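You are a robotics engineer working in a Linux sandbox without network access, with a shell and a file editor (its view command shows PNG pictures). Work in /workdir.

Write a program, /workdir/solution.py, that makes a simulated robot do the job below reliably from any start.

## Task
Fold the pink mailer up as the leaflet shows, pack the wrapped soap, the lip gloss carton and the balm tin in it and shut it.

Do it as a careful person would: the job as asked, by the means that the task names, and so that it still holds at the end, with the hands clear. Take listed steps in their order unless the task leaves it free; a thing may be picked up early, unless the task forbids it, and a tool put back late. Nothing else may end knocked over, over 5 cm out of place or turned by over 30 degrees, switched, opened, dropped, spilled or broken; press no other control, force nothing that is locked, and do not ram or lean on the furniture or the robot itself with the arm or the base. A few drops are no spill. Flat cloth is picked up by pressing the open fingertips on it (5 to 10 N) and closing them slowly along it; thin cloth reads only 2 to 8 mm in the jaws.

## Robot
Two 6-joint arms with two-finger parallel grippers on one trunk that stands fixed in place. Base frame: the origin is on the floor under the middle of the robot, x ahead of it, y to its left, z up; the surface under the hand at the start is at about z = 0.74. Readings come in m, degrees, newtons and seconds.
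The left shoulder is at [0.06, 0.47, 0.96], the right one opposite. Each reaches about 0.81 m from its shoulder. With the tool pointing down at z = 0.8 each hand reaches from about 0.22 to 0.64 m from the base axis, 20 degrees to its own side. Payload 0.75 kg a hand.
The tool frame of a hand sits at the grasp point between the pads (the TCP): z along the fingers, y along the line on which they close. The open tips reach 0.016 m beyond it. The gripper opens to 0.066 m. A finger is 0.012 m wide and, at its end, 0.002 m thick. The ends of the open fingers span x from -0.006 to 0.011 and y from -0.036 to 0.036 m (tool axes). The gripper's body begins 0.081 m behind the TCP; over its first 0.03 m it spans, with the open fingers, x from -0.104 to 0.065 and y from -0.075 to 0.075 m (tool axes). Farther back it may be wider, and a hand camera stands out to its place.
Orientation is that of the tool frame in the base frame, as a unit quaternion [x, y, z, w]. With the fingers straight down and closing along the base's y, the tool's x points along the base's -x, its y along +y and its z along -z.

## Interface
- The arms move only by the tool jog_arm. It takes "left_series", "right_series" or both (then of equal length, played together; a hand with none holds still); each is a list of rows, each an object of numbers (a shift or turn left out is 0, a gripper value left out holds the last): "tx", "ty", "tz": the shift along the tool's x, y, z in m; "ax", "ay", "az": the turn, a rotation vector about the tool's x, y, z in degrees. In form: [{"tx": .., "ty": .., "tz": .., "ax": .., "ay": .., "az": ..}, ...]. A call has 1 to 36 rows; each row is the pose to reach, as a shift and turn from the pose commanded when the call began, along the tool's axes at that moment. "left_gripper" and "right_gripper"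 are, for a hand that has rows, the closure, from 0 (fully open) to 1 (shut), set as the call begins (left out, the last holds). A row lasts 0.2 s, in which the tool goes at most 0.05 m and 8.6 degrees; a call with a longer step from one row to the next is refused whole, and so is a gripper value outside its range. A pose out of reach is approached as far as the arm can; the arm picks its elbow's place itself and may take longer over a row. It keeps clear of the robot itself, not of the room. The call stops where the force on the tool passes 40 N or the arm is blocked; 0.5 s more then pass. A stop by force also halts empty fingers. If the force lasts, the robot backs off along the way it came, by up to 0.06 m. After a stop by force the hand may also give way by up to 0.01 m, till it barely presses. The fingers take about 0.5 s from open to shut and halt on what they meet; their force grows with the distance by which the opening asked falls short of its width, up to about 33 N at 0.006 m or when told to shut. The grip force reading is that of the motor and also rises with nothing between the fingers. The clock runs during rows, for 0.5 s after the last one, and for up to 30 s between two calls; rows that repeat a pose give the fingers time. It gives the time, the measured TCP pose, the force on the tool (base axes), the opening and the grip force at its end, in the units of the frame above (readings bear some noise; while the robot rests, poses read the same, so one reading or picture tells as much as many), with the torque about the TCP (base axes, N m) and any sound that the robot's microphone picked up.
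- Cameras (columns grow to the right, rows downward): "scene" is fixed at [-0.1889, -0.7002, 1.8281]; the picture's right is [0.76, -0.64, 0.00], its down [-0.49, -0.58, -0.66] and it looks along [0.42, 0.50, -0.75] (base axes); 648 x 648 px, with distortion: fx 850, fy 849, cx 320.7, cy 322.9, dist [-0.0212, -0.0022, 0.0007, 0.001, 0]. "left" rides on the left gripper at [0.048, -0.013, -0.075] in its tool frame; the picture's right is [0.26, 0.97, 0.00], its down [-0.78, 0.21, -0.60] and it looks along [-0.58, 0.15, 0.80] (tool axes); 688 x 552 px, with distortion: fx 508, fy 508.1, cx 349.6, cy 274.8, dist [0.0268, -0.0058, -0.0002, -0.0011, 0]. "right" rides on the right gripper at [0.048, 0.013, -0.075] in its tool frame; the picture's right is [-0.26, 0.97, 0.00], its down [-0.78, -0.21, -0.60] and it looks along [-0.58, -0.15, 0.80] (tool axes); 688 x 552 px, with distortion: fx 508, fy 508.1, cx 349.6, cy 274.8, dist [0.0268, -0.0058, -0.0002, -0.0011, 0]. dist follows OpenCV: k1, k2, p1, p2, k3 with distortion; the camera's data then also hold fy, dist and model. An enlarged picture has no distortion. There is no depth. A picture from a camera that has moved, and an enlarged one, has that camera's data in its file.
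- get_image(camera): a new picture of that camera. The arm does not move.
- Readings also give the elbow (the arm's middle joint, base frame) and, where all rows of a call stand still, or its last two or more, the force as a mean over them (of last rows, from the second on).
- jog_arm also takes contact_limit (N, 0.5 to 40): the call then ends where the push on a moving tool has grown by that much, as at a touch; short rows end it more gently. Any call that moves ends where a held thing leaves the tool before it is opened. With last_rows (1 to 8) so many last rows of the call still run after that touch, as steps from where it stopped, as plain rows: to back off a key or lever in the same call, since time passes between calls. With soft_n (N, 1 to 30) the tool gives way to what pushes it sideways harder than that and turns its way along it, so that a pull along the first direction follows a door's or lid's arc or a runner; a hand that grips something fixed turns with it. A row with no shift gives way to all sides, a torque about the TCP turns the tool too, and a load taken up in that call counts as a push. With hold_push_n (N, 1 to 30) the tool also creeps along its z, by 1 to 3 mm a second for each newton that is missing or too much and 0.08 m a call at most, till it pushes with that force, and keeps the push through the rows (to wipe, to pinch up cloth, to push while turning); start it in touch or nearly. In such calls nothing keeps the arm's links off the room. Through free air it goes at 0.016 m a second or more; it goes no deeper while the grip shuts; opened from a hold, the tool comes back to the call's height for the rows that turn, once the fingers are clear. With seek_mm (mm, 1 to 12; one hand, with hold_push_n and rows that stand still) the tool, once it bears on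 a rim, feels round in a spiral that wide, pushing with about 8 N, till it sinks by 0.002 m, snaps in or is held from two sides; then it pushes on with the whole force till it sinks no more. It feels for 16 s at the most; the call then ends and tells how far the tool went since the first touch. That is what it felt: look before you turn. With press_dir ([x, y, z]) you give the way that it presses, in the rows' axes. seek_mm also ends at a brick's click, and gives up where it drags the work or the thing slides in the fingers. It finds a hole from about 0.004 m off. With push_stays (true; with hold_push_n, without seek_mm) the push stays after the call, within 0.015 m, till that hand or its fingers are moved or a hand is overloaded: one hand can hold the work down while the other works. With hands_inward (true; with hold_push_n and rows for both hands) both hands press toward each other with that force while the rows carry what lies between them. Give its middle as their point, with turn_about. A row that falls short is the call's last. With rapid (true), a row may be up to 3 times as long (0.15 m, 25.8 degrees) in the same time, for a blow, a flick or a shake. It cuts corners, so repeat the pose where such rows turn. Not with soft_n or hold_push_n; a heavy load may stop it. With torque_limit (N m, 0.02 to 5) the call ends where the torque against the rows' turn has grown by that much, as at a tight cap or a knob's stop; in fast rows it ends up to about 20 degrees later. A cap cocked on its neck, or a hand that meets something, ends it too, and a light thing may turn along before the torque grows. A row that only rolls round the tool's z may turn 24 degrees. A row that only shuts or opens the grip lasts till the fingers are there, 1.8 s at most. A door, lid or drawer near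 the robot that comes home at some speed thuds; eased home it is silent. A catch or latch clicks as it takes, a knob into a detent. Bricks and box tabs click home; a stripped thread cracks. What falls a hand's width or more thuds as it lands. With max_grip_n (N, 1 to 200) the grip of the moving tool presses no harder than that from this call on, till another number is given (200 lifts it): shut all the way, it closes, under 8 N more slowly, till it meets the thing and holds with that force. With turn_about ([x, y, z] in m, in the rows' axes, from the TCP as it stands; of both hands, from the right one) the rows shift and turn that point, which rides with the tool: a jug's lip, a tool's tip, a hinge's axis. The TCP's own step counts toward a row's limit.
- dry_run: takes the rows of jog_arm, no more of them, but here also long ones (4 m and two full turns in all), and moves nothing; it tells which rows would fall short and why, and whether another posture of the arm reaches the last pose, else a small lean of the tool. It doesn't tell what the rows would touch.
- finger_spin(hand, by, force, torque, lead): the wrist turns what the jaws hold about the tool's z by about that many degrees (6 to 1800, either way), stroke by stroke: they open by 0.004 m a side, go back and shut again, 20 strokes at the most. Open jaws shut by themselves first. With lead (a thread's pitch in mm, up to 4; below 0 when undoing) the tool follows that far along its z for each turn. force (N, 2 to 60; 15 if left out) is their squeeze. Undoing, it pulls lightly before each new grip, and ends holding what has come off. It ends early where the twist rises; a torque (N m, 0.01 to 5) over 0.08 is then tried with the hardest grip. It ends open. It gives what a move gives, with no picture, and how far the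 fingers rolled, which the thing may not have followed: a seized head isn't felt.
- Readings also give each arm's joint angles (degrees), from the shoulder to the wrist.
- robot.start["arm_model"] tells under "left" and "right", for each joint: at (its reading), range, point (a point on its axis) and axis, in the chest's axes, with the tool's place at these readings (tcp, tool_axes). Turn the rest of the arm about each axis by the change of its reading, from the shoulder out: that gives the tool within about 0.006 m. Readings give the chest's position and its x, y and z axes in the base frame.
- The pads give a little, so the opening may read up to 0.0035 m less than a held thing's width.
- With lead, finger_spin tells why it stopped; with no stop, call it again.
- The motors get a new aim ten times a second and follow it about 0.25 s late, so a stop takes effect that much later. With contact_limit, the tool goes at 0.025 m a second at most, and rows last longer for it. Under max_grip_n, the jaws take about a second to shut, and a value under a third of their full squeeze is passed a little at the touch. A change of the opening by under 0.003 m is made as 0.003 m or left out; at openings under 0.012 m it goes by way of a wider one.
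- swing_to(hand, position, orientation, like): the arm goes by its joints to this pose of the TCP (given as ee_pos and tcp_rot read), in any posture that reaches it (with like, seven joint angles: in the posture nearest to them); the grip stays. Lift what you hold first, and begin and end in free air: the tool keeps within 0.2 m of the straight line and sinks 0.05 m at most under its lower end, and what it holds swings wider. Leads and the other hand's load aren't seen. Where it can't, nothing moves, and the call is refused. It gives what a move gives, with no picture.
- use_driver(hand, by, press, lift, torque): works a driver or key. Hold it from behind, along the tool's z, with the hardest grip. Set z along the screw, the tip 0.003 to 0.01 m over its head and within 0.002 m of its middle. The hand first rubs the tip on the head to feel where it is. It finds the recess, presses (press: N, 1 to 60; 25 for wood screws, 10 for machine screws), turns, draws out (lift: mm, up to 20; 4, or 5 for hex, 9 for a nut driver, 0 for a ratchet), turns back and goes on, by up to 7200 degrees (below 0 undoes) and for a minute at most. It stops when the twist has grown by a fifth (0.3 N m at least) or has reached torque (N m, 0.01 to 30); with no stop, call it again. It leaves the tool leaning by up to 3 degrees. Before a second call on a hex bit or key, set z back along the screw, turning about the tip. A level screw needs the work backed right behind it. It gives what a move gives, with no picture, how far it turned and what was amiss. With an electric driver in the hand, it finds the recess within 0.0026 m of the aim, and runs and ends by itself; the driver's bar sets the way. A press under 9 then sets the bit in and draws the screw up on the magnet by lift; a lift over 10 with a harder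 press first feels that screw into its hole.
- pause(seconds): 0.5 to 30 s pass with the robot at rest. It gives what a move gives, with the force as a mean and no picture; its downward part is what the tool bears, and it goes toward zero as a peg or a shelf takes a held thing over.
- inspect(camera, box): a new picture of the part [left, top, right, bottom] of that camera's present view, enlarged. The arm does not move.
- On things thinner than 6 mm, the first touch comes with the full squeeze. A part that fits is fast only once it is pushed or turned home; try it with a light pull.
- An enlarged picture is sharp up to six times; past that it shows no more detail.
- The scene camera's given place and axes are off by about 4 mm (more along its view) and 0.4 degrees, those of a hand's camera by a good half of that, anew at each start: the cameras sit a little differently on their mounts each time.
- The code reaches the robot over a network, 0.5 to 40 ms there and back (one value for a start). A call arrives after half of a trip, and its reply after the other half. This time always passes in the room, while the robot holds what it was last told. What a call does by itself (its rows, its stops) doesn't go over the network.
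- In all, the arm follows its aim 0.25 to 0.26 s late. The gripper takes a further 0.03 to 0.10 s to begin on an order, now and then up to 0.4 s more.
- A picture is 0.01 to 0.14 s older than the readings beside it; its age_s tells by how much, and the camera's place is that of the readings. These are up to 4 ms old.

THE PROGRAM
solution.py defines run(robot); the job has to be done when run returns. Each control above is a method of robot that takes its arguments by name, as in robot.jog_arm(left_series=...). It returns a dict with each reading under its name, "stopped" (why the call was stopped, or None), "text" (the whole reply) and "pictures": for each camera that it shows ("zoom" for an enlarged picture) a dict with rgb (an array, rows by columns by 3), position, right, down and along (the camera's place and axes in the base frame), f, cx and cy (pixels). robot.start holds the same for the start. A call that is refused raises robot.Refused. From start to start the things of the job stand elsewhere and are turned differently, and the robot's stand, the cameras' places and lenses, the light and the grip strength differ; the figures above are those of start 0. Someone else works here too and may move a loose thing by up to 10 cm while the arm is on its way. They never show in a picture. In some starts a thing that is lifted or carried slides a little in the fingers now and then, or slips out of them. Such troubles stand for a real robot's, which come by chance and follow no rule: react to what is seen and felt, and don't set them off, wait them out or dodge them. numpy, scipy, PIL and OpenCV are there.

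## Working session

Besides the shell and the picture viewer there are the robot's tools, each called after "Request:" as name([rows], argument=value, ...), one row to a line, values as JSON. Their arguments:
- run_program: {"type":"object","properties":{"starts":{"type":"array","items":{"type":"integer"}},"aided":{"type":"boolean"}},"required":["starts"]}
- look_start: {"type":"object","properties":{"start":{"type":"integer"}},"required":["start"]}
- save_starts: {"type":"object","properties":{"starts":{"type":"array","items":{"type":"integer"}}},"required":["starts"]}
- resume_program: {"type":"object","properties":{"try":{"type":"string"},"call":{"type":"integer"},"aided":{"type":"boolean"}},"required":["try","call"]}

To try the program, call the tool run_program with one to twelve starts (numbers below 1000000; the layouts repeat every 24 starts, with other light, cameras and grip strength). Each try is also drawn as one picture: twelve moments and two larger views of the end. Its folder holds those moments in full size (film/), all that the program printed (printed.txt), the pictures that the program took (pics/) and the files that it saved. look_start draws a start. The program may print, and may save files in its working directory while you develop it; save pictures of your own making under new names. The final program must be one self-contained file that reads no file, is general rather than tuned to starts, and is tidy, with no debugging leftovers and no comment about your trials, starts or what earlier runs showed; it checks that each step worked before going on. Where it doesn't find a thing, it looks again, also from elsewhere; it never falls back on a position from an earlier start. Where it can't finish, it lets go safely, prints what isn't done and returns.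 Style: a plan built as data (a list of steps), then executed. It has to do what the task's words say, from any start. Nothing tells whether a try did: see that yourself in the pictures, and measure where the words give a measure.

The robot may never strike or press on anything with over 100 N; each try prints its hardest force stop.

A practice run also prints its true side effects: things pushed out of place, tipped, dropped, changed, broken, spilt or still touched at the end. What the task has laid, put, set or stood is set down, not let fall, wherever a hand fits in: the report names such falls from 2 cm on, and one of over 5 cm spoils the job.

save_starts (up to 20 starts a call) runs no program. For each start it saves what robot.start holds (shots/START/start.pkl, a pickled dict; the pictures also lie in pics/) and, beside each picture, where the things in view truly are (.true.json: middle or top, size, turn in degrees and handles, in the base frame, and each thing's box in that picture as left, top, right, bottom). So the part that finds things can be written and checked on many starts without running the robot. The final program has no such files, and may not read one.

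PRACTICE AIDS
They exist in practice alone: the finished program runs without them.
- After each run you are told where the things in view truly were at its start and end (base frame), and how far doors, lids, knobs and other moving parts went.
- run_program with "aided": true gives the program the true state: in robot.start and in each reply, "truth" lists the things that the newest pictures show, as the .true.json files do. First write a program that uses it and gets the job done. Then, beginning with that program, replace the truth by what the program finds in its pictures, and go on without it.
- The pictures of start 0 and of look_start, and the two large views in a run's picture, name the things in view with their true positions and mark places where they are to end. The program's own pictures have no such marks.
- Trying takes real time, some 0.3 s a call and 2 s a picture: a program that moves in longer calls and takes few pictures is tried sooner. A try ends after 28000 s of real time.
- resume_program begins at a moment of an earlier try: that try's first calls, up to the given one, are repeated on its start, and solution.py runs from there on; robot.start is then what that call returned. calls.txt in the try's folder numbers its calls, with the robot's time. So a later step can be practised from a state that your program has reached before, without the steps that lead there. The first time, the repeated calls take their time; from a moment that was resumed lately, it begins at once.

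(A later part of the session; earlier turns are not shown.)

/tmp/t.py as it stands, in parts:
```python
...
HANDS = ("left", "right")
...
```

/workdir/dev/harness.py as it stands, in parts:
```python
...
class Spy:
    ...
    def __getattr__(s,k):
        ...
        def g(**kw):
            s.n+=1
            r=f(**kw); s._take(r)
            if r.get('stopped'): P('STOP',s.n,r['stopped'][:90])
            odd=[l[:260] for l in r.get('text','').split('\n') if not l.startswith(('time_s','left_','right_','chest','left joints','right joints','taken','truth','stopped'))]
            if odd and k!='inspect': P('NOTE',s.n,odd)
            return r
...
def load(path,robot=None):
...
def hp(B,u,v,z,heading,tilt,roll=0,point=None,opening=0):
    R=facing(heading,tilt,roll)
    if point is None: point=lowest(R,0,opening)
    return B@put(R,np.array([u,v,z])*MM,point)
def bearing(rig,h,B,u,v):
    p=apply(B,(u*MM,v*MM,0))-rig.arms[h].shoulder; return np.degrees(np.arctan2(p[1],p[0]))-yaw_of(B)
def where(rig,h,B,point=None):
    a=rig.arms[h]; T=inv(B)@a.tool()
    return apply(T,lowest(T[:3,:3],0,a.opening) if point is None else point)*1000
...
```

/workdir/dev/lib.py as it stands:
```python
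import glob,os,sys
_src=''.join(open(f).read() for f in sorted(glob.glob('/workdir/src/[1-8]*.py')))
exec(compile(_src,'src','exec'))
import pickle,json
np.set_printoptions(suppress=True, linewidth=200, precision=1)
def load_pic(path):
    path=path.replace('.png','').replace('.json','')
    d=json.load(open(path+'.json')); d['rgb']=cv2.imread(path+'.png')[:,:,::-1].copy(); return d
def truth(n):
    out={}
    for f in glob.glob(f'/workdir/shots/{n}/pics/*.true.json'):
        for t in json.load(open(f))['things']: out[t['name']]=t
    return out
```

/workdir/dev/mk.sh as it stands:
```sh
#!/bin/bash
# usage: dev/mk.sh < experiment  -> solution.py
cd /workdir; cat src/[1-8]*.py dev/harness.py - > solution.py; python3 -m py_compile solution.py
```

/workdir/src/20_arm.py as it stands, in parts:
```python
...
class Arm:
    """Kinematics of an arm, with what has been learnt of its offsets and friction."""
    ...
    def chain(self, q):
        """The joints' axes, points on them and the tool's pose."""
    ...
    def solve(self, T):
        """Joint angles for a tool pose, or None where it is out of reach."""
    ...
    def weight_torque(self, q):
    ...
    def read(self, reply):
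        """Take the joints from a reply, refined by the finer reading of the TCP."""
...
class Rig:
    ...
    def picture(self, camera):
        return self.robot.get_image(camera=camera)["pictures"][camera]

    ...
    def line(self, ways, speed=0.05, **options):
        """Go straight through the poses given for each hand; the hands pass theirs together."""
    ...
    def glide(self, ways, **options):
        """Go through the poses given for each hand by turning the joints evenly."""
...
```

Request:
resume_program(try="019_start9", call=31, aided=true)

```text
start 9: the program ran to its end; ended at 130 s after 43 calls; force stops 2, the hardest at 40 N; side effects: none; picture: runs/020_start9/film.png
truly, at the start (base frame, m): pink mailer middle [0.357, 0.155, 0.741], turned -78.0 degrees; wrapped soap middle [0.314, -0.269, 0.755], turned 53.0 degrees; pink mailer inside top [0.361, 0.156, 0.743], turned -78.0 degrees; lip gloss carton middle [0.381, -0.32, 0.755], turned 53.0 degrees; balm tin middle [0.445, -0.369, 0.754], turned 53.0 degrees; project board middle [0.381, -0.32, 0.743], turned 53.0 degrees; pink mailer right front ear middle [0.294, 0.023, 0.741], turned to -0.0 degrees (shut 90.0, open 0.0); pink mailer front wall middle [0.269, 0.136, 0.741], turned to 0.0 degrees (shut 90.0, open 0.0); pink mailer right outer wall middle [0.384, 0.033, 0.741], turned to -0.0 degrees (shut 90.0, open 0.0); pink mailer right wall top middle [0.391, -0.001, 0.741], turned to 0.0 degrees (shut 90.0, open 0.0); pink mailer right inner wall middle [0.398, -0.034, 0.741], turned to 0.0 degrees (shut 90.0, open 0.0); pink mailer right back ear middle [0.469, 0.061, 0.741], turned to 0.0 degrees (shut 90.0, open 0.0); pink mailer back wall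 middle [0.446, 0.174, 0.741], turned to -0.0 degrees (shut 90.0, open 0.0); pink mailer left front ear middle [0.245, 0.25, 0.741], turned to -0.0 degrees (shut 90.0, open 0.0); pink mailer left outer wall middle [0.331, 0.277, 0.741], turned to -0.0 degrees (shut 90.0, open 0.0); pink mailer left wall top middle [0.323, 0.312, 0.741], turned to 0.0 degrees (shut 90.0, open 0.0)
truly, at the end (base frame, m): pink mailer middle [0.406, 0.183, 0.742], turned -49.0 degrees; wrapped soap middle [0.314, -0.269, 0.755], turned 53.0 degrees; pink mailer inside top [0.409, 0.186, 0.743], turned -49.0 degrees; lip gloss carton middle [0.381, -0.32, 0.755], turned 53.0 degrees; balm tin middle [0.445, -0.369, 0.754], turned 53.0 degrees; pink mailer left back ear middle [0.397, 0.329, 0.747], turned to 12.2 degrees (shut 90.0, open 0.0); pink mailer left outer wall middle [0.323, 0.277, 0.742], turned to 0.1 degrees (shut 90.0, open 0.0); pink mailer left lid wing middle [0.472, 0.381, 0.742], turned to 0.1 degrees (shut 90.0, open 0.0); pink mailer left wall top middle [0.3, 0.304, 0.742], turned to -0.3 degrees (shut 90.0, open 0.0); pink mailer back wall middle [0.474, 0.243, 0.742], turned to -0.0 degrees (shut 90.0, open 0.0); pink mailer left inner wall middle [0.278, 0.329, 0.742], turned to 0.3 degrees (shut 90.0, open 0.0); pink mailer lid middle [0.541, 0.301, 0.742], turned to 0.0 degrees (shut 90.0, open 0.0); pink mailer left front ear middle [0.262, 0.212, 0.742], turned to 0.0 degrees (shut 90.0, open 0.0); pink mailer tuck flap middle [0.605, 0.358, 0.742], turned to 0.0 degrees (shut 90.0, open 0.0); pink mailer front wall middle [0.338, 0.124, 0.742], turned to 0.0 degrees (shut 90.0, open 0.0); pink mailer right back ear middle [0.549, 0.155, 0.742], turned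 to 0.0 degrees (shut 90.0, open 0.0)
truly, parts that move: pink mailer right front ear turns from 90 (shut) to 0 (open) degrees: -0 at the start, -0 to -0 on the way, 0 at the end; pink mailer front wall turns from 90 (shut) to 0 (open) degrees: 0 at the start, -0.2 to 6.6 on the way, 0 at the end; pink mailer right outer wall turns from 90 (shut) to 0 (open) degrees: -0 at the start, -0 to -0 on the way, 0 at the end; pink mailer right wall top turns from 90 (shut) to 0 (open) degrees: 0 at the start, 0 to 0.1 on the way, 0.1 at the end; pink mailer right inner wall turns from 90 (shut) to 0 (open) degrees: 0 at the start, 0 to 0 on the way, 0 at the end; pink mailer right back ear turns from 90 (shut) to 0 (open) degrees: 0 at the start, 0 to 0 on the way, 0 at the end; pink mailer back wall turns from 90 (shut) to 0 (open) degrees: -0 at the start, -0 to -0 on the way, -0 at the end; pink mailer left front ear turns from 90 (shut) to 0 (open) degrees: -0 at the start, -0 to -0 on the way, 0 at the end
relook 76 [ 1.4 -0.3  0.4] [ 0.3 -0.1  0.3]
relook 50 [ 0.9 -0.4  0.3] [ 0.3 -0.1  0.2]
down [-60.4   4.3] [4.8 1.8] 25.8 0.0653 0.0 0.0
pinch [-53.2   4.3] [-4.   2.5] 6.2 0.0493 2.9 0.2
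5 [-52.2   4.8] [-6.5  8.6] 3.7 0.0458 7.2 6.6
10 [-46.6   6. ] [-15.1  11.5] 4.0 0.032 0.1 -0.2
#46 up ([0.392, 0.196, 0.742], -48.0, 0) 
relook 98 [ 1.7 10.3 -2. ] [-0.5  0.5  1.6]
relook 64 [-0.1 -1.  -0.2] [-0.  -0.1 -0.4]
STOP 55 stopped in row 5 (left hand): the force on the tool passed its limit at 40 N (the readings
NOTE 55 ['stops so far: 1, the hardest at 40 N']
down [-65.6   3.8] [0.3 0.7] -1.1 0.0659 0.0 0.1
STOP 56 stopped in row 6 (left hand): the force on the tool passed its limit at 40 N (the readings
NOTE 56 ['stops so far: 2, the hardest at 40 N']
pinch [-63.2   3.7] [-4.7  0.6] 1.7 0.0586 5.5 0.1
NOTE 57 ['stops so far: 2, the hardest at 40 N']
10 [-65.8   4.2] [-8.5 12.7] 19.5 0.0579 0.0 0.2
NOTE 58 ['stops so far: 2, the hardest at 40 N']
NOTE 59 ['stops so far: 2, the hardest at 40 N']
#59 up ([0.4, 0.189, 0.742], -48.0, 0) 
NOTE 60 ['stops so far: 2, the hardest at 40 N']
relook 96 [ 8.6  2.5 -0.5] [0.3 0.  0.1]
NOTE 62 ['stops so far: 2, the hardest at 40 N']
NOTE 63 ['stops so far: 2, the hardest at 40 N']
NOTE 64 ['stops so far: 2, the hardest at 40 N']
relook 72 [-0.1 -0.1  0.8] [-0.1 -0.3 -0. ]
NOTE 66 ['stops so far: 2, the hardest at 40 N']
down [-63.5   3.8] [2.3 0.9] 24.9 0.0659 0.2 0.0
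NOTE 67 ['stops so far: 2, the hardest at 40 N']
pinch [-63.1   3.7] [-0.7  1.1] 24.5 0.0624 6.9 0.0
NOTE 68 ['stops so far: 2, the hardest at 40 N']
10 [-64.9   4.1] [-4.3 13.6] 18.4 0.0614 4.5 13.1
NOTE 69 ['stops so far: 2, the hardest at 40 N']
20 [-65.2   4.4] [-7.9 24.7] 16.4 0.0608 6.4 25.3
NOTE 70 ['stops so far: 2, the hardest at 40 N']
30 [-63.3   5. ] [-12.8  33.5] 13.8 0.0579 3.7 35.6
NOTE 71 ['stops so far: 2, the hardest at 40 N']
40 [-58.9   5.7] [-20.2  37.7] 10.8 0.0502 0.2 15.3
NOTE 72 ['stops so far: 2, the hardest at 40 N']
NOTE 73 ['stops so far: 2, the hardest at 40 N']
#73 up ([0.406, 0.183, 0.742], -49.0, 0) lbe=12
#74  ([0.406, 0.183, 0.742], -49.0, 0) lbe=12
CK up 74
```

```bash
cd /workdir && python3 - <<'E'
s=open('dev/harness.py').read()
s=s.replace("'taken','truth','stopped'))]","'taken','truth','stopped','stops so far'))]")
open('dev/harness.py','w').write(s)
E
dev/mk.sh <<'E'
def run(robot):
    spy,rig=load('019_start9/ck_drag.pkl',robot); B=rig.B
    L,R=rig.arms['left'],rig.arms['right']; D=[]
    def rec(tag,hs=HANDS):
        for h in hs:
            a=rig.arms[h]; r=rig.reply
            D.append(dict(tag=tag,h=h,cmd=a.solve(a.command),q=a.joints-a.offset,lead=a.lead.copy(),F=np.array(r[h+'_ft_force']),M=np.array(r[h+'_torque']),tip=where(rig,h,B),c=spy.now.get('pink mailer',{}).get('centre')))
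        pickle.dump(D,open('D.pkl','wb'))
    bl=bearing(rig,'left',B,-40,0); br=bearing(rig,'right',B,125,0)
    l=lambda z,s=0,r=0,t=0:hp(B,-40-s*np.sin(np.radians(bl))+r*np.cos(np.radians(bl)),s*np.cos(np.radians(bl))+r*np.sin(np.radians(bl)),z,bl,t,90)
    rr=lambda z:hp(B,125,0,z,br,40)
    rig.glide({'left':l(60),'right':rr(60)}); rec('air'); rig.picture('scene')
    for z in (30,10): rig.line({'left':l(z),'right':rr(z)},free=True); rec('air')
    for z in (3,0,-3,-6,-9,-12): rig.line({'left':l(z)},speed=0.015); rec(f'press{z}',['left'])
    for z in (-9,-6,-3,0,-6): rig.line({'left':l(z)},speed=0.015); rec(f'release{z}',['left'])
    for s in (4,8,16,24,16,8,0,-8,0): rig.line({'left':l(-6,s)},speed=0.015); rec(f'drag{s}',['left'])
    for z in (3,-5,-15,-25,-35): rig.line({'right':rr(z)},speed=0.03); rec(f'press{z}',['right'])
    rig.line({'left':l(10)}); rec('air',['left'])
    for s in (10,-10,0): rig.line({'left':l(10,s)},speed=0.015); rec(f'airs{s}',['left'])
    rig.line({'left':l(-1)},speed=0.015); rec('light')
    for s in (4,8,16,24,16,8,0): rig.line({'left':l(-1,s)},speed=0.015); rec(f'slide{s}')
    rig.line({'left':l(60),'right':rr(60)}); rec('air')
    for roll in (30,-40,20):
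        rig.glide({'left':hp(B,-40,0,90,bl+roll,30,90+roll)}); rec('air',['left'])
E
```

```text
(no output)
```

Request:
resume_program(try="019_start9", call=31, aided=true)

```text
start 9: the program ran to its end; ended at 134 s after 45 calls; force stops 1, the hardest at 42 N; side effects: none; picture: runs/021_start9/film.png
truly, at the start (base frame, m): pink mailer middle [0.357, 0.155, 0.741], turned -78.0 degrees; wrapped soap middle [0.314, -0.269, 0.755], turned 53.0 degrees; pink mailer inside top [0.361, 0.156, 0.743], turned -78.0 degrees; lip gloss carton middle [0.381, -0.32, 0.755], turned 53.0 degrees; balm tin middle [0.445, -0.369, 0.754], turned 53.0 degrees; project board middle [0.381, -0.32, 0.743], turned 53.0 degrees; pink mailer right front ear middle [0.294, 0.023, 0.741], turned to -0.0 degrees (shut 90.0, open 0.0); pink mailer front wall middle [0.269, 0.136, 0.741], turned to 0.0 degrees (shut 90.0, open 0.0); pink mailer right outer wall middle [0.384, 0.033, 0.741], turned to -0.0 degrees (shut 90.0, open 0.0); pink mailer right wall top middle [0.391, -0.001, 0.741], turned to 0.0 degrees (shut 90.0, open 0.0); pink mailer right inner wall middle [0.398, -0.034, 0.741], turned to 0.0 degrees (shut 90.0, open 0.0); pink mailer right back ear middle [0.469, 0.061, 0.741], turned to 0.0 degrees (shut 90.0, open 0.0); pink mailer back wall middle [0.446, 0.174, 0.741], turned to -0.0 degrees (shut 90.0, open 0.0); pink mailer left front ear middle [0.245, 0.25, 0.741], turned to -0.0 degrees (shut 90.0, open 0.0); pink mailer left outer wall middle [0.331, 0.277, 0.741], turned to -0.0 degrees (shut 90.0, open 0.0); pink mailer left wall top middle [0.323, 0.312, 0.741], turned to 0.0 degrees (shut 90.0, open 0.0)
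truly, at the end (base frame, m): pink mailer middle [0.39, 0.194, 0.741], turned -49.0 degrees; wrapped soap middle [0.314, -0.269, 0.755], turned 53.0 degrees; lip gloss carton middle [0.381, -0.32, 0.755], turned 53.0 degrees; balm tin middle [0.445, -0.369, 0.754], turned 53.0 degrees; pink mailer right outer wall middle [0.471, 0.099, 0.742], turned to 0.0 degrees (shut 90.0, open 0.0); pink mailer right wall top middle [0.494, 0.073, 0.742], turned to 0.1 degrees (shut 90.0, open 0.0); pink mailer right inner wall middle [0.517, 0.047, 0.742], turned to -0.0 degrees (shut 90.0, open 0.0); pink mailer right front ear middle [0.398, 0.047, 0.742], turned to 0.0 degrees (shut 90.0, open 0.0); pink mailer left outer wall middle [0.308, 0.288, 0.741], turned to -0.0 degrees (shut 90.0, open 0.0); pink mailer right back ear middle [0.533, 0.164, 0.742], turned to 0.0 degrees (shut 90.0, open 0.0); pink mailer front wall middle [0.321, 0.135, 0.742], turned to 0.0 degrees (shut 90.0, open 0.0); pink mailer left front ear middle [0.246, 0.223, 0.742], turned to 0.0 degrees (shut 90.0, open 0.0); pink mailer back wall middle [0.458, 0.253, 0.741], turned to 0.0 degrees (shut 90.0, open 0.0); pink mailer left wall top middle [0.285, 0.315, 0.742], turned to 0.1 degrees (shut 90.0, open 0.0); pink mailer left back ear middle [0.381, 0.34, 0.742], turned to 0.0 degrees (shut 90.0, open 0.0); pink mailer left inner wall middle [0.263, 0.34, 0.742], turned to -0.0 degrees (shut 90.0, open 0.0)
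truly, parts that move: pink mailer right front ear turns from 90 (shut) to 0 (open) degrees: -0 at the start, -0 to -0 on the way, 0 at the end; pink mailer front wall turns from 90 (shut) to 0 (open) degrees: 0 at the start, 0 to 0 on the way, 0 at the end; pink mailer right outer wall turns from 90 (shut) to 0 (open) degrees: -0 at the start, -0 to -0 on the way, 0 at the end; pink mailer right wall top turns from 90 (shut) to 0 (open) degrees: 0 at the start, 0 to 0.1 on the way, 0.1 at the end; pink mailer right inner wall turns from 90 (shut) to 0 (open) degrees: 0 at the start, 0 to 0 on the way, -0 at the end; pink mailer right back ear turns from 90 (shut) to 0 (open) degrees: 0 at the start, 0 to 0 on the way, 0 at the end; pink mailer back wall turns from 90 (shut) to 0 (open) degrees: -0 at the start, -0 to -0 on the way, 0 at the end; pink mailer left front ear turns from 90 (shut) to 0 (open) degrees: -0 at the start, -0 to -0 on the way, 0 at the end
STOP 41 stopped in row 1 (left hand): the force on the tool passed its limit at 42 N (the readings
```

```bash
cd /workdir && cat > /tmp/a.py <<'E'
exec(open('/workdir/dev/lib.py').read())
D=pickle.load(open(sorted(glob.glob('/workdir/runs/*/D.pkl'))[-1],'rb'))
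X=[];Y=[];G=[]
for d in D:
    a=Arm(d['h']); ax,pt,T=a.chain(d['q']); J=np.vstack([np.cross(ax,T[:3,3]-pt).T,ax.T])
    tau=J.T@np.r_[d['F'],d['M']]; dq=d['q']-d['cmd']; X.append(dq);Y.append(tau);G.append(a.weight_torque(d['q']))
    if not(d['h']=='right' and 'press' not in d['tag'] and 'slide' not in d['tag']): print(d['h'][0],d['tag'].ljust(10),d['tip'],d['F'],np.round(dq,2).tolist(),np.round(tau,2).tolist(),d['c'][:2] if d['c'] else '')
X,Y,G=map(np.array,(X,Y,G))
for j in range(6):
    A=np.c_[Y[:,j],G[:,j]]; c=np.linalg.lstsq(A,X[:,j],rcond=None)[0]; print(j,np.round(c,3).tolist(),np.std(A@c-X[:,j]).round(3))
E
python3 /tmp/a.py
```

```text
l air        [-40.1  -1.2  59.8] [-10.7   7.4   1.6] [0.06, 0.21, 0.56, 0.11, -0.12, -0.09] [0.59, 0.92, 4.51, 0.19, 2.24, -0.04] [0.383, 0.192]
l air        [-39.4  -1.   31.1] [ 2.6 -1.4  4.3] [0.01, 0.01, -0.06, 0.2, 0.19, -0.28] [-0.28, -1.77, -1.7, -0.07, -0.18, 0.02] [0.383, 0.192]
l air        [-39.8  -0.8  10.7] [ 2.5 -1.4  4.5] [0.03, -0.02, -0.12, 0.1, 0.36, -0.18] [-0.28, -1.91, -1.69, -0.03, -0.18, 0.05] [0.383, 0.192]
l press3     [-40.5  -0.9   3.8] [-2.   2.8 11.8] [0.02, -0.11, -0.11, 0.1, 0.65, -0.18] [-0.38, -3.41, -0.29, -0.08, 1.15, 0.06] [0.383, 0.192]
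l press0     [-40.3  -0.7   3.8] [-4.   3.5 19.5] [0.03, -0.56, -0.06, 0.01, 1.01, -0.18] [-0.09, -5.88, -0.77, -0.04, 1.66, 0.06] [0.383, 0.192]
l press-3    [-40.1  -0.6   3.7] [-7.2  4.8 25.2] [0.02, -0.98, 0.0, 0.0, 1.43, -0.08] [0.33, -7.39, -0.39, 0.08, 2.34, 0.07] [0.383, 0.192]
l press-6    [-39.6  -0.5   3.7] [-13.3  11.2  29.3] [0.02, -1.42, 0.11, 0.0, 1.75, 0.02] [-0.03, -7.2, 2.66, 0.01, 4.11, 0.1] [0.383, 0.192]
l press-9    [-38.1  -0.2   3.6] [-12.8  10.7  35. ] [0.12, -1.84, 0.28, -0.3, 1.79, 0.42] [-0.05, -9.52, 1.31, -0.02, 4.0, 0.13] [0.384, 0.191]
l press-12   [-37.    0.7   3.9] [-1.6  2.1 -1. ] [0.0, 0.0, -0.0, -0.0, 0.0, 0.0] [-0.23, 0.54, 0.94, 0.02, 0.15, 0.03] [0.384, 0.192]
l release-9  [-33.5   1.    3.8] [-5.   4.1 20. ] [0.05, -1.84, -0.16, -0.16, 0.62, 0.42] [0.06, -6.68, -1.2, -0.03, 1.05, 0.01] [0.384, 0.192]
l release-6  [-34.1   0.9   3.9] [ 3.7 -2.3 -4.6] [-0.01, 0.76, -0.18, 0.03, -0.09, 0.02] [-0.2, 0.54, -1.37, -0.18, -1.22, -0.06] [0.384, 0.192]
l release-3  [-36.1   0.6   3.8] [ 3.1 -2.2 -7.3] [-0.05, 1.23, -0.22, 0.11, 0.05, 0.02] [-0.08, 1.71, -0.62, -0.11, -1.1, -0.05] [0.384, 0.192]
l release0   [-37.2   0.3   5. ] [ 6.4 -5.  -9.1] [-0.03, 1.49, -0.2, 0.12, 0.03, 0.02] [-0.08, 1.57, -2.12, -0.17, -1.95, -0.07] [0.384, 0.192]
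l release-6  [-36.5   0.5   3.8] [-8.   7.6 15.4] [0.02, -1.44, 0.11, -0.07, 0.87, 0.42] [-0.24, -3.49, 2.14, -0.02, 2.45, 0.02] [0.384, 0.192]
l drag4      [-36.2   0.6   3.7] [-5.1  2.7 15.7] [0.64, -1.38, 0.08, -0.16, 0.77, 1.01] [0.46, -4.48, -0.05, 0.12, 1.58, 0.03] [0.384, 0.192]
l drag8      [-35.5   1.2   3.6] [-3.5 -2.9 17.5] [1.02, -1.42, 0.18, 0.24, 0.46, 0.8] [1.69, -6.14, -2.5, 0.52, 0.59, 0.05] [0.384, 0.192]
l drag16     [-35.1   9.    3.7] [-11.6   2.7  13.6] [1.04, -1.38, 0.43, 0.42, 0.08, 0.39] [2.04, -3.18, 1.98, 0.71, 2.03, 0.06] [0.39, 0.196]
l drag24     [-35.6  15.7   3.5] [-8.1 -2.2  9.6] [1.21, -1.33, 0.4, 0.55, -0.21, 0.27] [2.66, -2.49, 0.56, 0.74, 1.19, 0.01] [0.395, 0.2]
l drag16     [-35.8  16.9   3.8] [ 8.9 -5.6  3.6] [-0.18, -0.22, -0.34, 0.61, 0.19, -0.4] [-0.5, -3.24, -4.94, -0.16, -1.82, 0.04] [0.395, 0.201]
l drag8      [-34.9  12.4   3.7] [ 9.7 -4.   0.5] [-0.46, 0.37, -0.33, -0.09, 0.23, -0.19] [-1.15, -2.05, -4.28, -0.52, -1.82, -0.05] [0.393, 0.199]
l drag0      [-33.5   3.4   3.8] [ 5.9 -2.6 -2.8] [-0.32, 0.38, -0.26, -0.08, 0.26, -0.37] [-0.74, -0.2, -2.19, -0.27, -1.26, 0.01] [0.39, 0.194]
l drag-8     [-32.   -5.5   3.9] [ 4.6 -1.8  0.2] [-0.19, -0.11, 0.05, -0.07, 0.12, -0.26] [-0.69, -0.69, -1.72, -0.24, -0.59, 0.0] [0.388, 0.192]
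l drag0      [-32.6  -2.5   3.8] [ 3.7 -5.5 -0.7] [0.41, 0.39, -0.26, 0.33, 0.26, -0.18] [0.71, -1.0, -2.63, 0.13, -1.27, -0.04] [0.39, 0.193]
r press3     [120.4   9.3  21.9] [-11.7 -19.3   4.3] [-0.03, -0.96, 0.39, -0.56, -0.04, 0.77] [-0.9, 0.67, 4.04, -0.03, 2.36, 0.04] [0.39, 0.193]
r press-5    [119.3   7.8  12.7] [-10.7 -14.2   6.1] [-0.05, -1.01, 0.58, 0.64, 0.14, -0.53] [0.59, -0.69, 2.68, -0.01, 2.02, -0.05] [0.39, 0.193]
r press-15   [119.1   8.2   4.5] [-11.5 -15.7   6.7] [-0.05, -1.25, 0.8, 0.74, -0.03, -0.63] [0.48, -0.62, 2.99, -0.03, 2.19, -0.07] [0.39, 0.193]
r press-25   [117.8  12.5   4.1] [-11.6 -16.7  11.3] [-0.03, -1.82, 0.48, 0.74, -0.15, -0.63] [0.11, -3.67, 1.3, -0.01, 1.64, -0.01] [0.39, 0.195]
r press-35   [116.8  16.4   3.8] [-11.8 -15.2  15.2] [-0.04, -2.53, 0.42, 0.74, -0.4, -0.63] [0.9, -6.66, -0.69, 0.02, 0.87, -0.06] [0.392, 0.198]
l air        [-36.6  -1.1  14.7] [ 5.9 -5.8 -8.2] [0.1, 1.51, -0.09, 0.33, -0.17, -0.28] [0.23, 1.29, -2.25, 0.05, -1.97, -0.02] [0.392, 0.198]
l airs10     [-38.7   8.8  15.2] [ 6.5 -6.7 -6.6] [0.1, 1.22, 0.06, 0.33, -0.08, -0.1] [0.5, 0.8, -2.68, -0.02, -1.85, -0.09] [0.392, 0.198]
l airs-10    [-35.4  -9.3  15.7] [ 1.4 -1.2 -3.1] [-0.09, 0.61, 0.35, 0.12, 0.0, -0.05] [-0.1, 1.1, 0.07, 0.1, -0.12, 0.08] [0.393, 0.198]
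l airs0      [-36.8  -1.5  15.8] [ 3.  -3.6 -7.2] [0.23, 1.3, -0.08, 0.13, 0.21, 0.22] [0.27, 1.62, -0.86, 0.14, -1.22, 0.03] [0.393, 0.198]
l light      [-36.7  -0.7   4.3] [-0.2  0.2  4.4] [0.22, -0.73, -0.14, -0.17, 0.46, 0.32] [-0.1, -1.26, -0.32, 0.1, 0.44, 0.08] [0.393, 0.198]
l slide4     [-37.4   1.4   3.6] [-0.8 -1.9  4.1] [0.49, -0.62, -0.1, -0.17, 0.35, 0.71] [0.72, -1.4, -0.74, 0.28, 0.17, 0.04] [0.393, 0.198]
r slide4     [116.7  17.2   4. ] [ -6.9 -10.5  12.4] [-0.05, -2.4, 0.19, 0.74, -0.42, -0.63] [-0.13, -6.1, -1.47, -0.03, 0.22, -0.02] [0.393, 0.198]
l slide8     [-37.5   1.7   3.6] [-1.4 -5.7  7.5] [0.98, -0.67, -0.03, 0.03, 0.33, 0.8] [2.07, -3.09, -2.23, 0.53, -0.22, -0.03] [0.393, 0.198]
r slide8     [116.7  17.2   4. ] [-7.1 -9.8 11.8] [-0.04, -2.39, 0.18, 0.74, -0.42, -0.63] [0.26, -5.78, -1.37, -0.0, 0.22, -0.03] [0.393, 0.198]
l slide16    [-39.3  13.1   3.8] [-9.3  7.   4.5] [0.46, -0.7, 0.33, 0.02, 0.15, 0.59] [0.07, 0.29, 3.89, 0.22, 2.01, 0.09] [0.393, 0.199]
r slide16    [116.6  17.4   4. ] [-6.7 -9.8 13.1] [-0.05, -2.38, 0.19, 0.74, -0.52, -0.63] [-0.02, -6.82, -2.04, -0.02, -0.07, -0.01] [0.393, 0.199]
l slide24    [-41.1  21.8   3.8] [-8.1  6.9  3.5] [0.35, -0.67, 0.47, 0.03, 0.06, 0.57] [-0.27, 0.57, 3.74, 0.05, 1.91, 0.07] [0.393, 0.199]
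r slide24    [116.5  17.5   4. ] [-6.1 -8.3 13.3] [-0.04, -2.35, 0.13, 0.74, -0.5, -0.63] [0.26, -7.29, -2.56, 0.02, -0.33, -0.0] [0.393, 0.199]
l slide16    [-40.4  20.3   3.7] [11.  -4.2  1.1] [-0.69, 0.49, -0.24, 0.24, 0.27, -0.6] [-1.44, -2.29, -4.68, -0.42, -1.82, 0.09] [0.393, 0.199]
r slide16    [116.6  17.6   4. ] [-5.6 -8.4 12.5] [-0.05, -2.35, 0.12, 0.74, -0.51, -0.63] [-0.07, -6.83, -2.36, 0.01, -0.32, 0.01] [0.393, 0.199]
l slide8     [-38.1   9.1   3.5] [ 8.2 -6.  -5.8] [-0.11, 1.07, -0.19, 0.03, 0.23, -0.29] [-0.12, 0.41, -3.1, -0.25, -1.82, -0.12] [0.393, 0.199]
r slide8     [116.6  17.6   4. ] [-5.9 -8.5 13.6] [-0.05, -2.35, 0.12, 0.74, -0.51, -0.63] [0.09, -7.54, -2.73, -0.03, -0.42, -0.04] [0.393, 0.199]
l slide0     [-36.7   0.9   3.8] [ 4.6 -2.4 -7.6] [-0.07, 1.08, -0.13, 0.04, 0.26, -0.17] [-0.48, 1.69, -0.99, -0.11, -1.23, 0.03] [0.393, 0.199]
r slide0     [116.6  17.6   4. ] [-5.5 -8.1 12.4] [-0.04, -2.34, 0.11, 0.74, -0.51, -0.63] [-0.03, -6.7, -2.28, 0.02, -0.22, 0.02] [0.393, 0.199]
l air        [-37.3  -0.1  65.3] [ 0.6  1.8 -8.6] [-0.0, 1.33, 0.55, 0.12, -0.24, 0.03] [-0.71, 3.04, 1.85, -0.12, -0.22, 0.04] [0.39, 0.194]
l air        [-38.1   0.2  96.2] [ 8.6 -9.2 -3.7] [-0.02, 0.94, -0.11, 0.14, 0.43, -0.17] [0.18, 0.32, -3.68, -0.4, -1.15, 0.08] [0.39, 0.194]
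l air        [-39.1  -0.6  94. ] [-7.6  4.4  1.8] [0.06, -0.9, 0.63, -0.01, 0.01, -0.13] [0.59, 0.14, 2.85, -0.53, 1.09, -0.1] [0.39, 0.194]
l air        [-38.9   0.1  92.1] [ 8.7 -8.7 -4.3] [-0.11, 0.97, -0.24, 0.76, 0.45, -0.53] [0.03, 0.53, -3.45, -0.25, -0.98, 0.08] [0.39, 0.194]
0 [0.396, 0.0] 0.181
1 [0.316, 0.021] 0.717
2 [0.106, 0.114] 0.391
3 [0.107, -0.758] 0.354
4 [0.181, -0.691] 0.376
5 [2.635, 5.253] 0.415
```

```bash
cd /workdir; ls; wc -l src/*.py dev/*.py
```

```text
__pycache__
dev
out
pics
runs
shots
solution.py
src
start0
   90 src/10_geometry.py
  256 src/20_arm.py
   90 src/30_camera.py
  125 src/40_blank.py
   46 src/45_mailer.py
   56 src/50_survey.py
  121 dev/base0.py
   50 dev/coll.py
  101 dev/harness.py
   13 dev/lib.py
   12 dev/mont.py
   19 dev/rect.py
   66 dev/vis0.py
 1045 total
```

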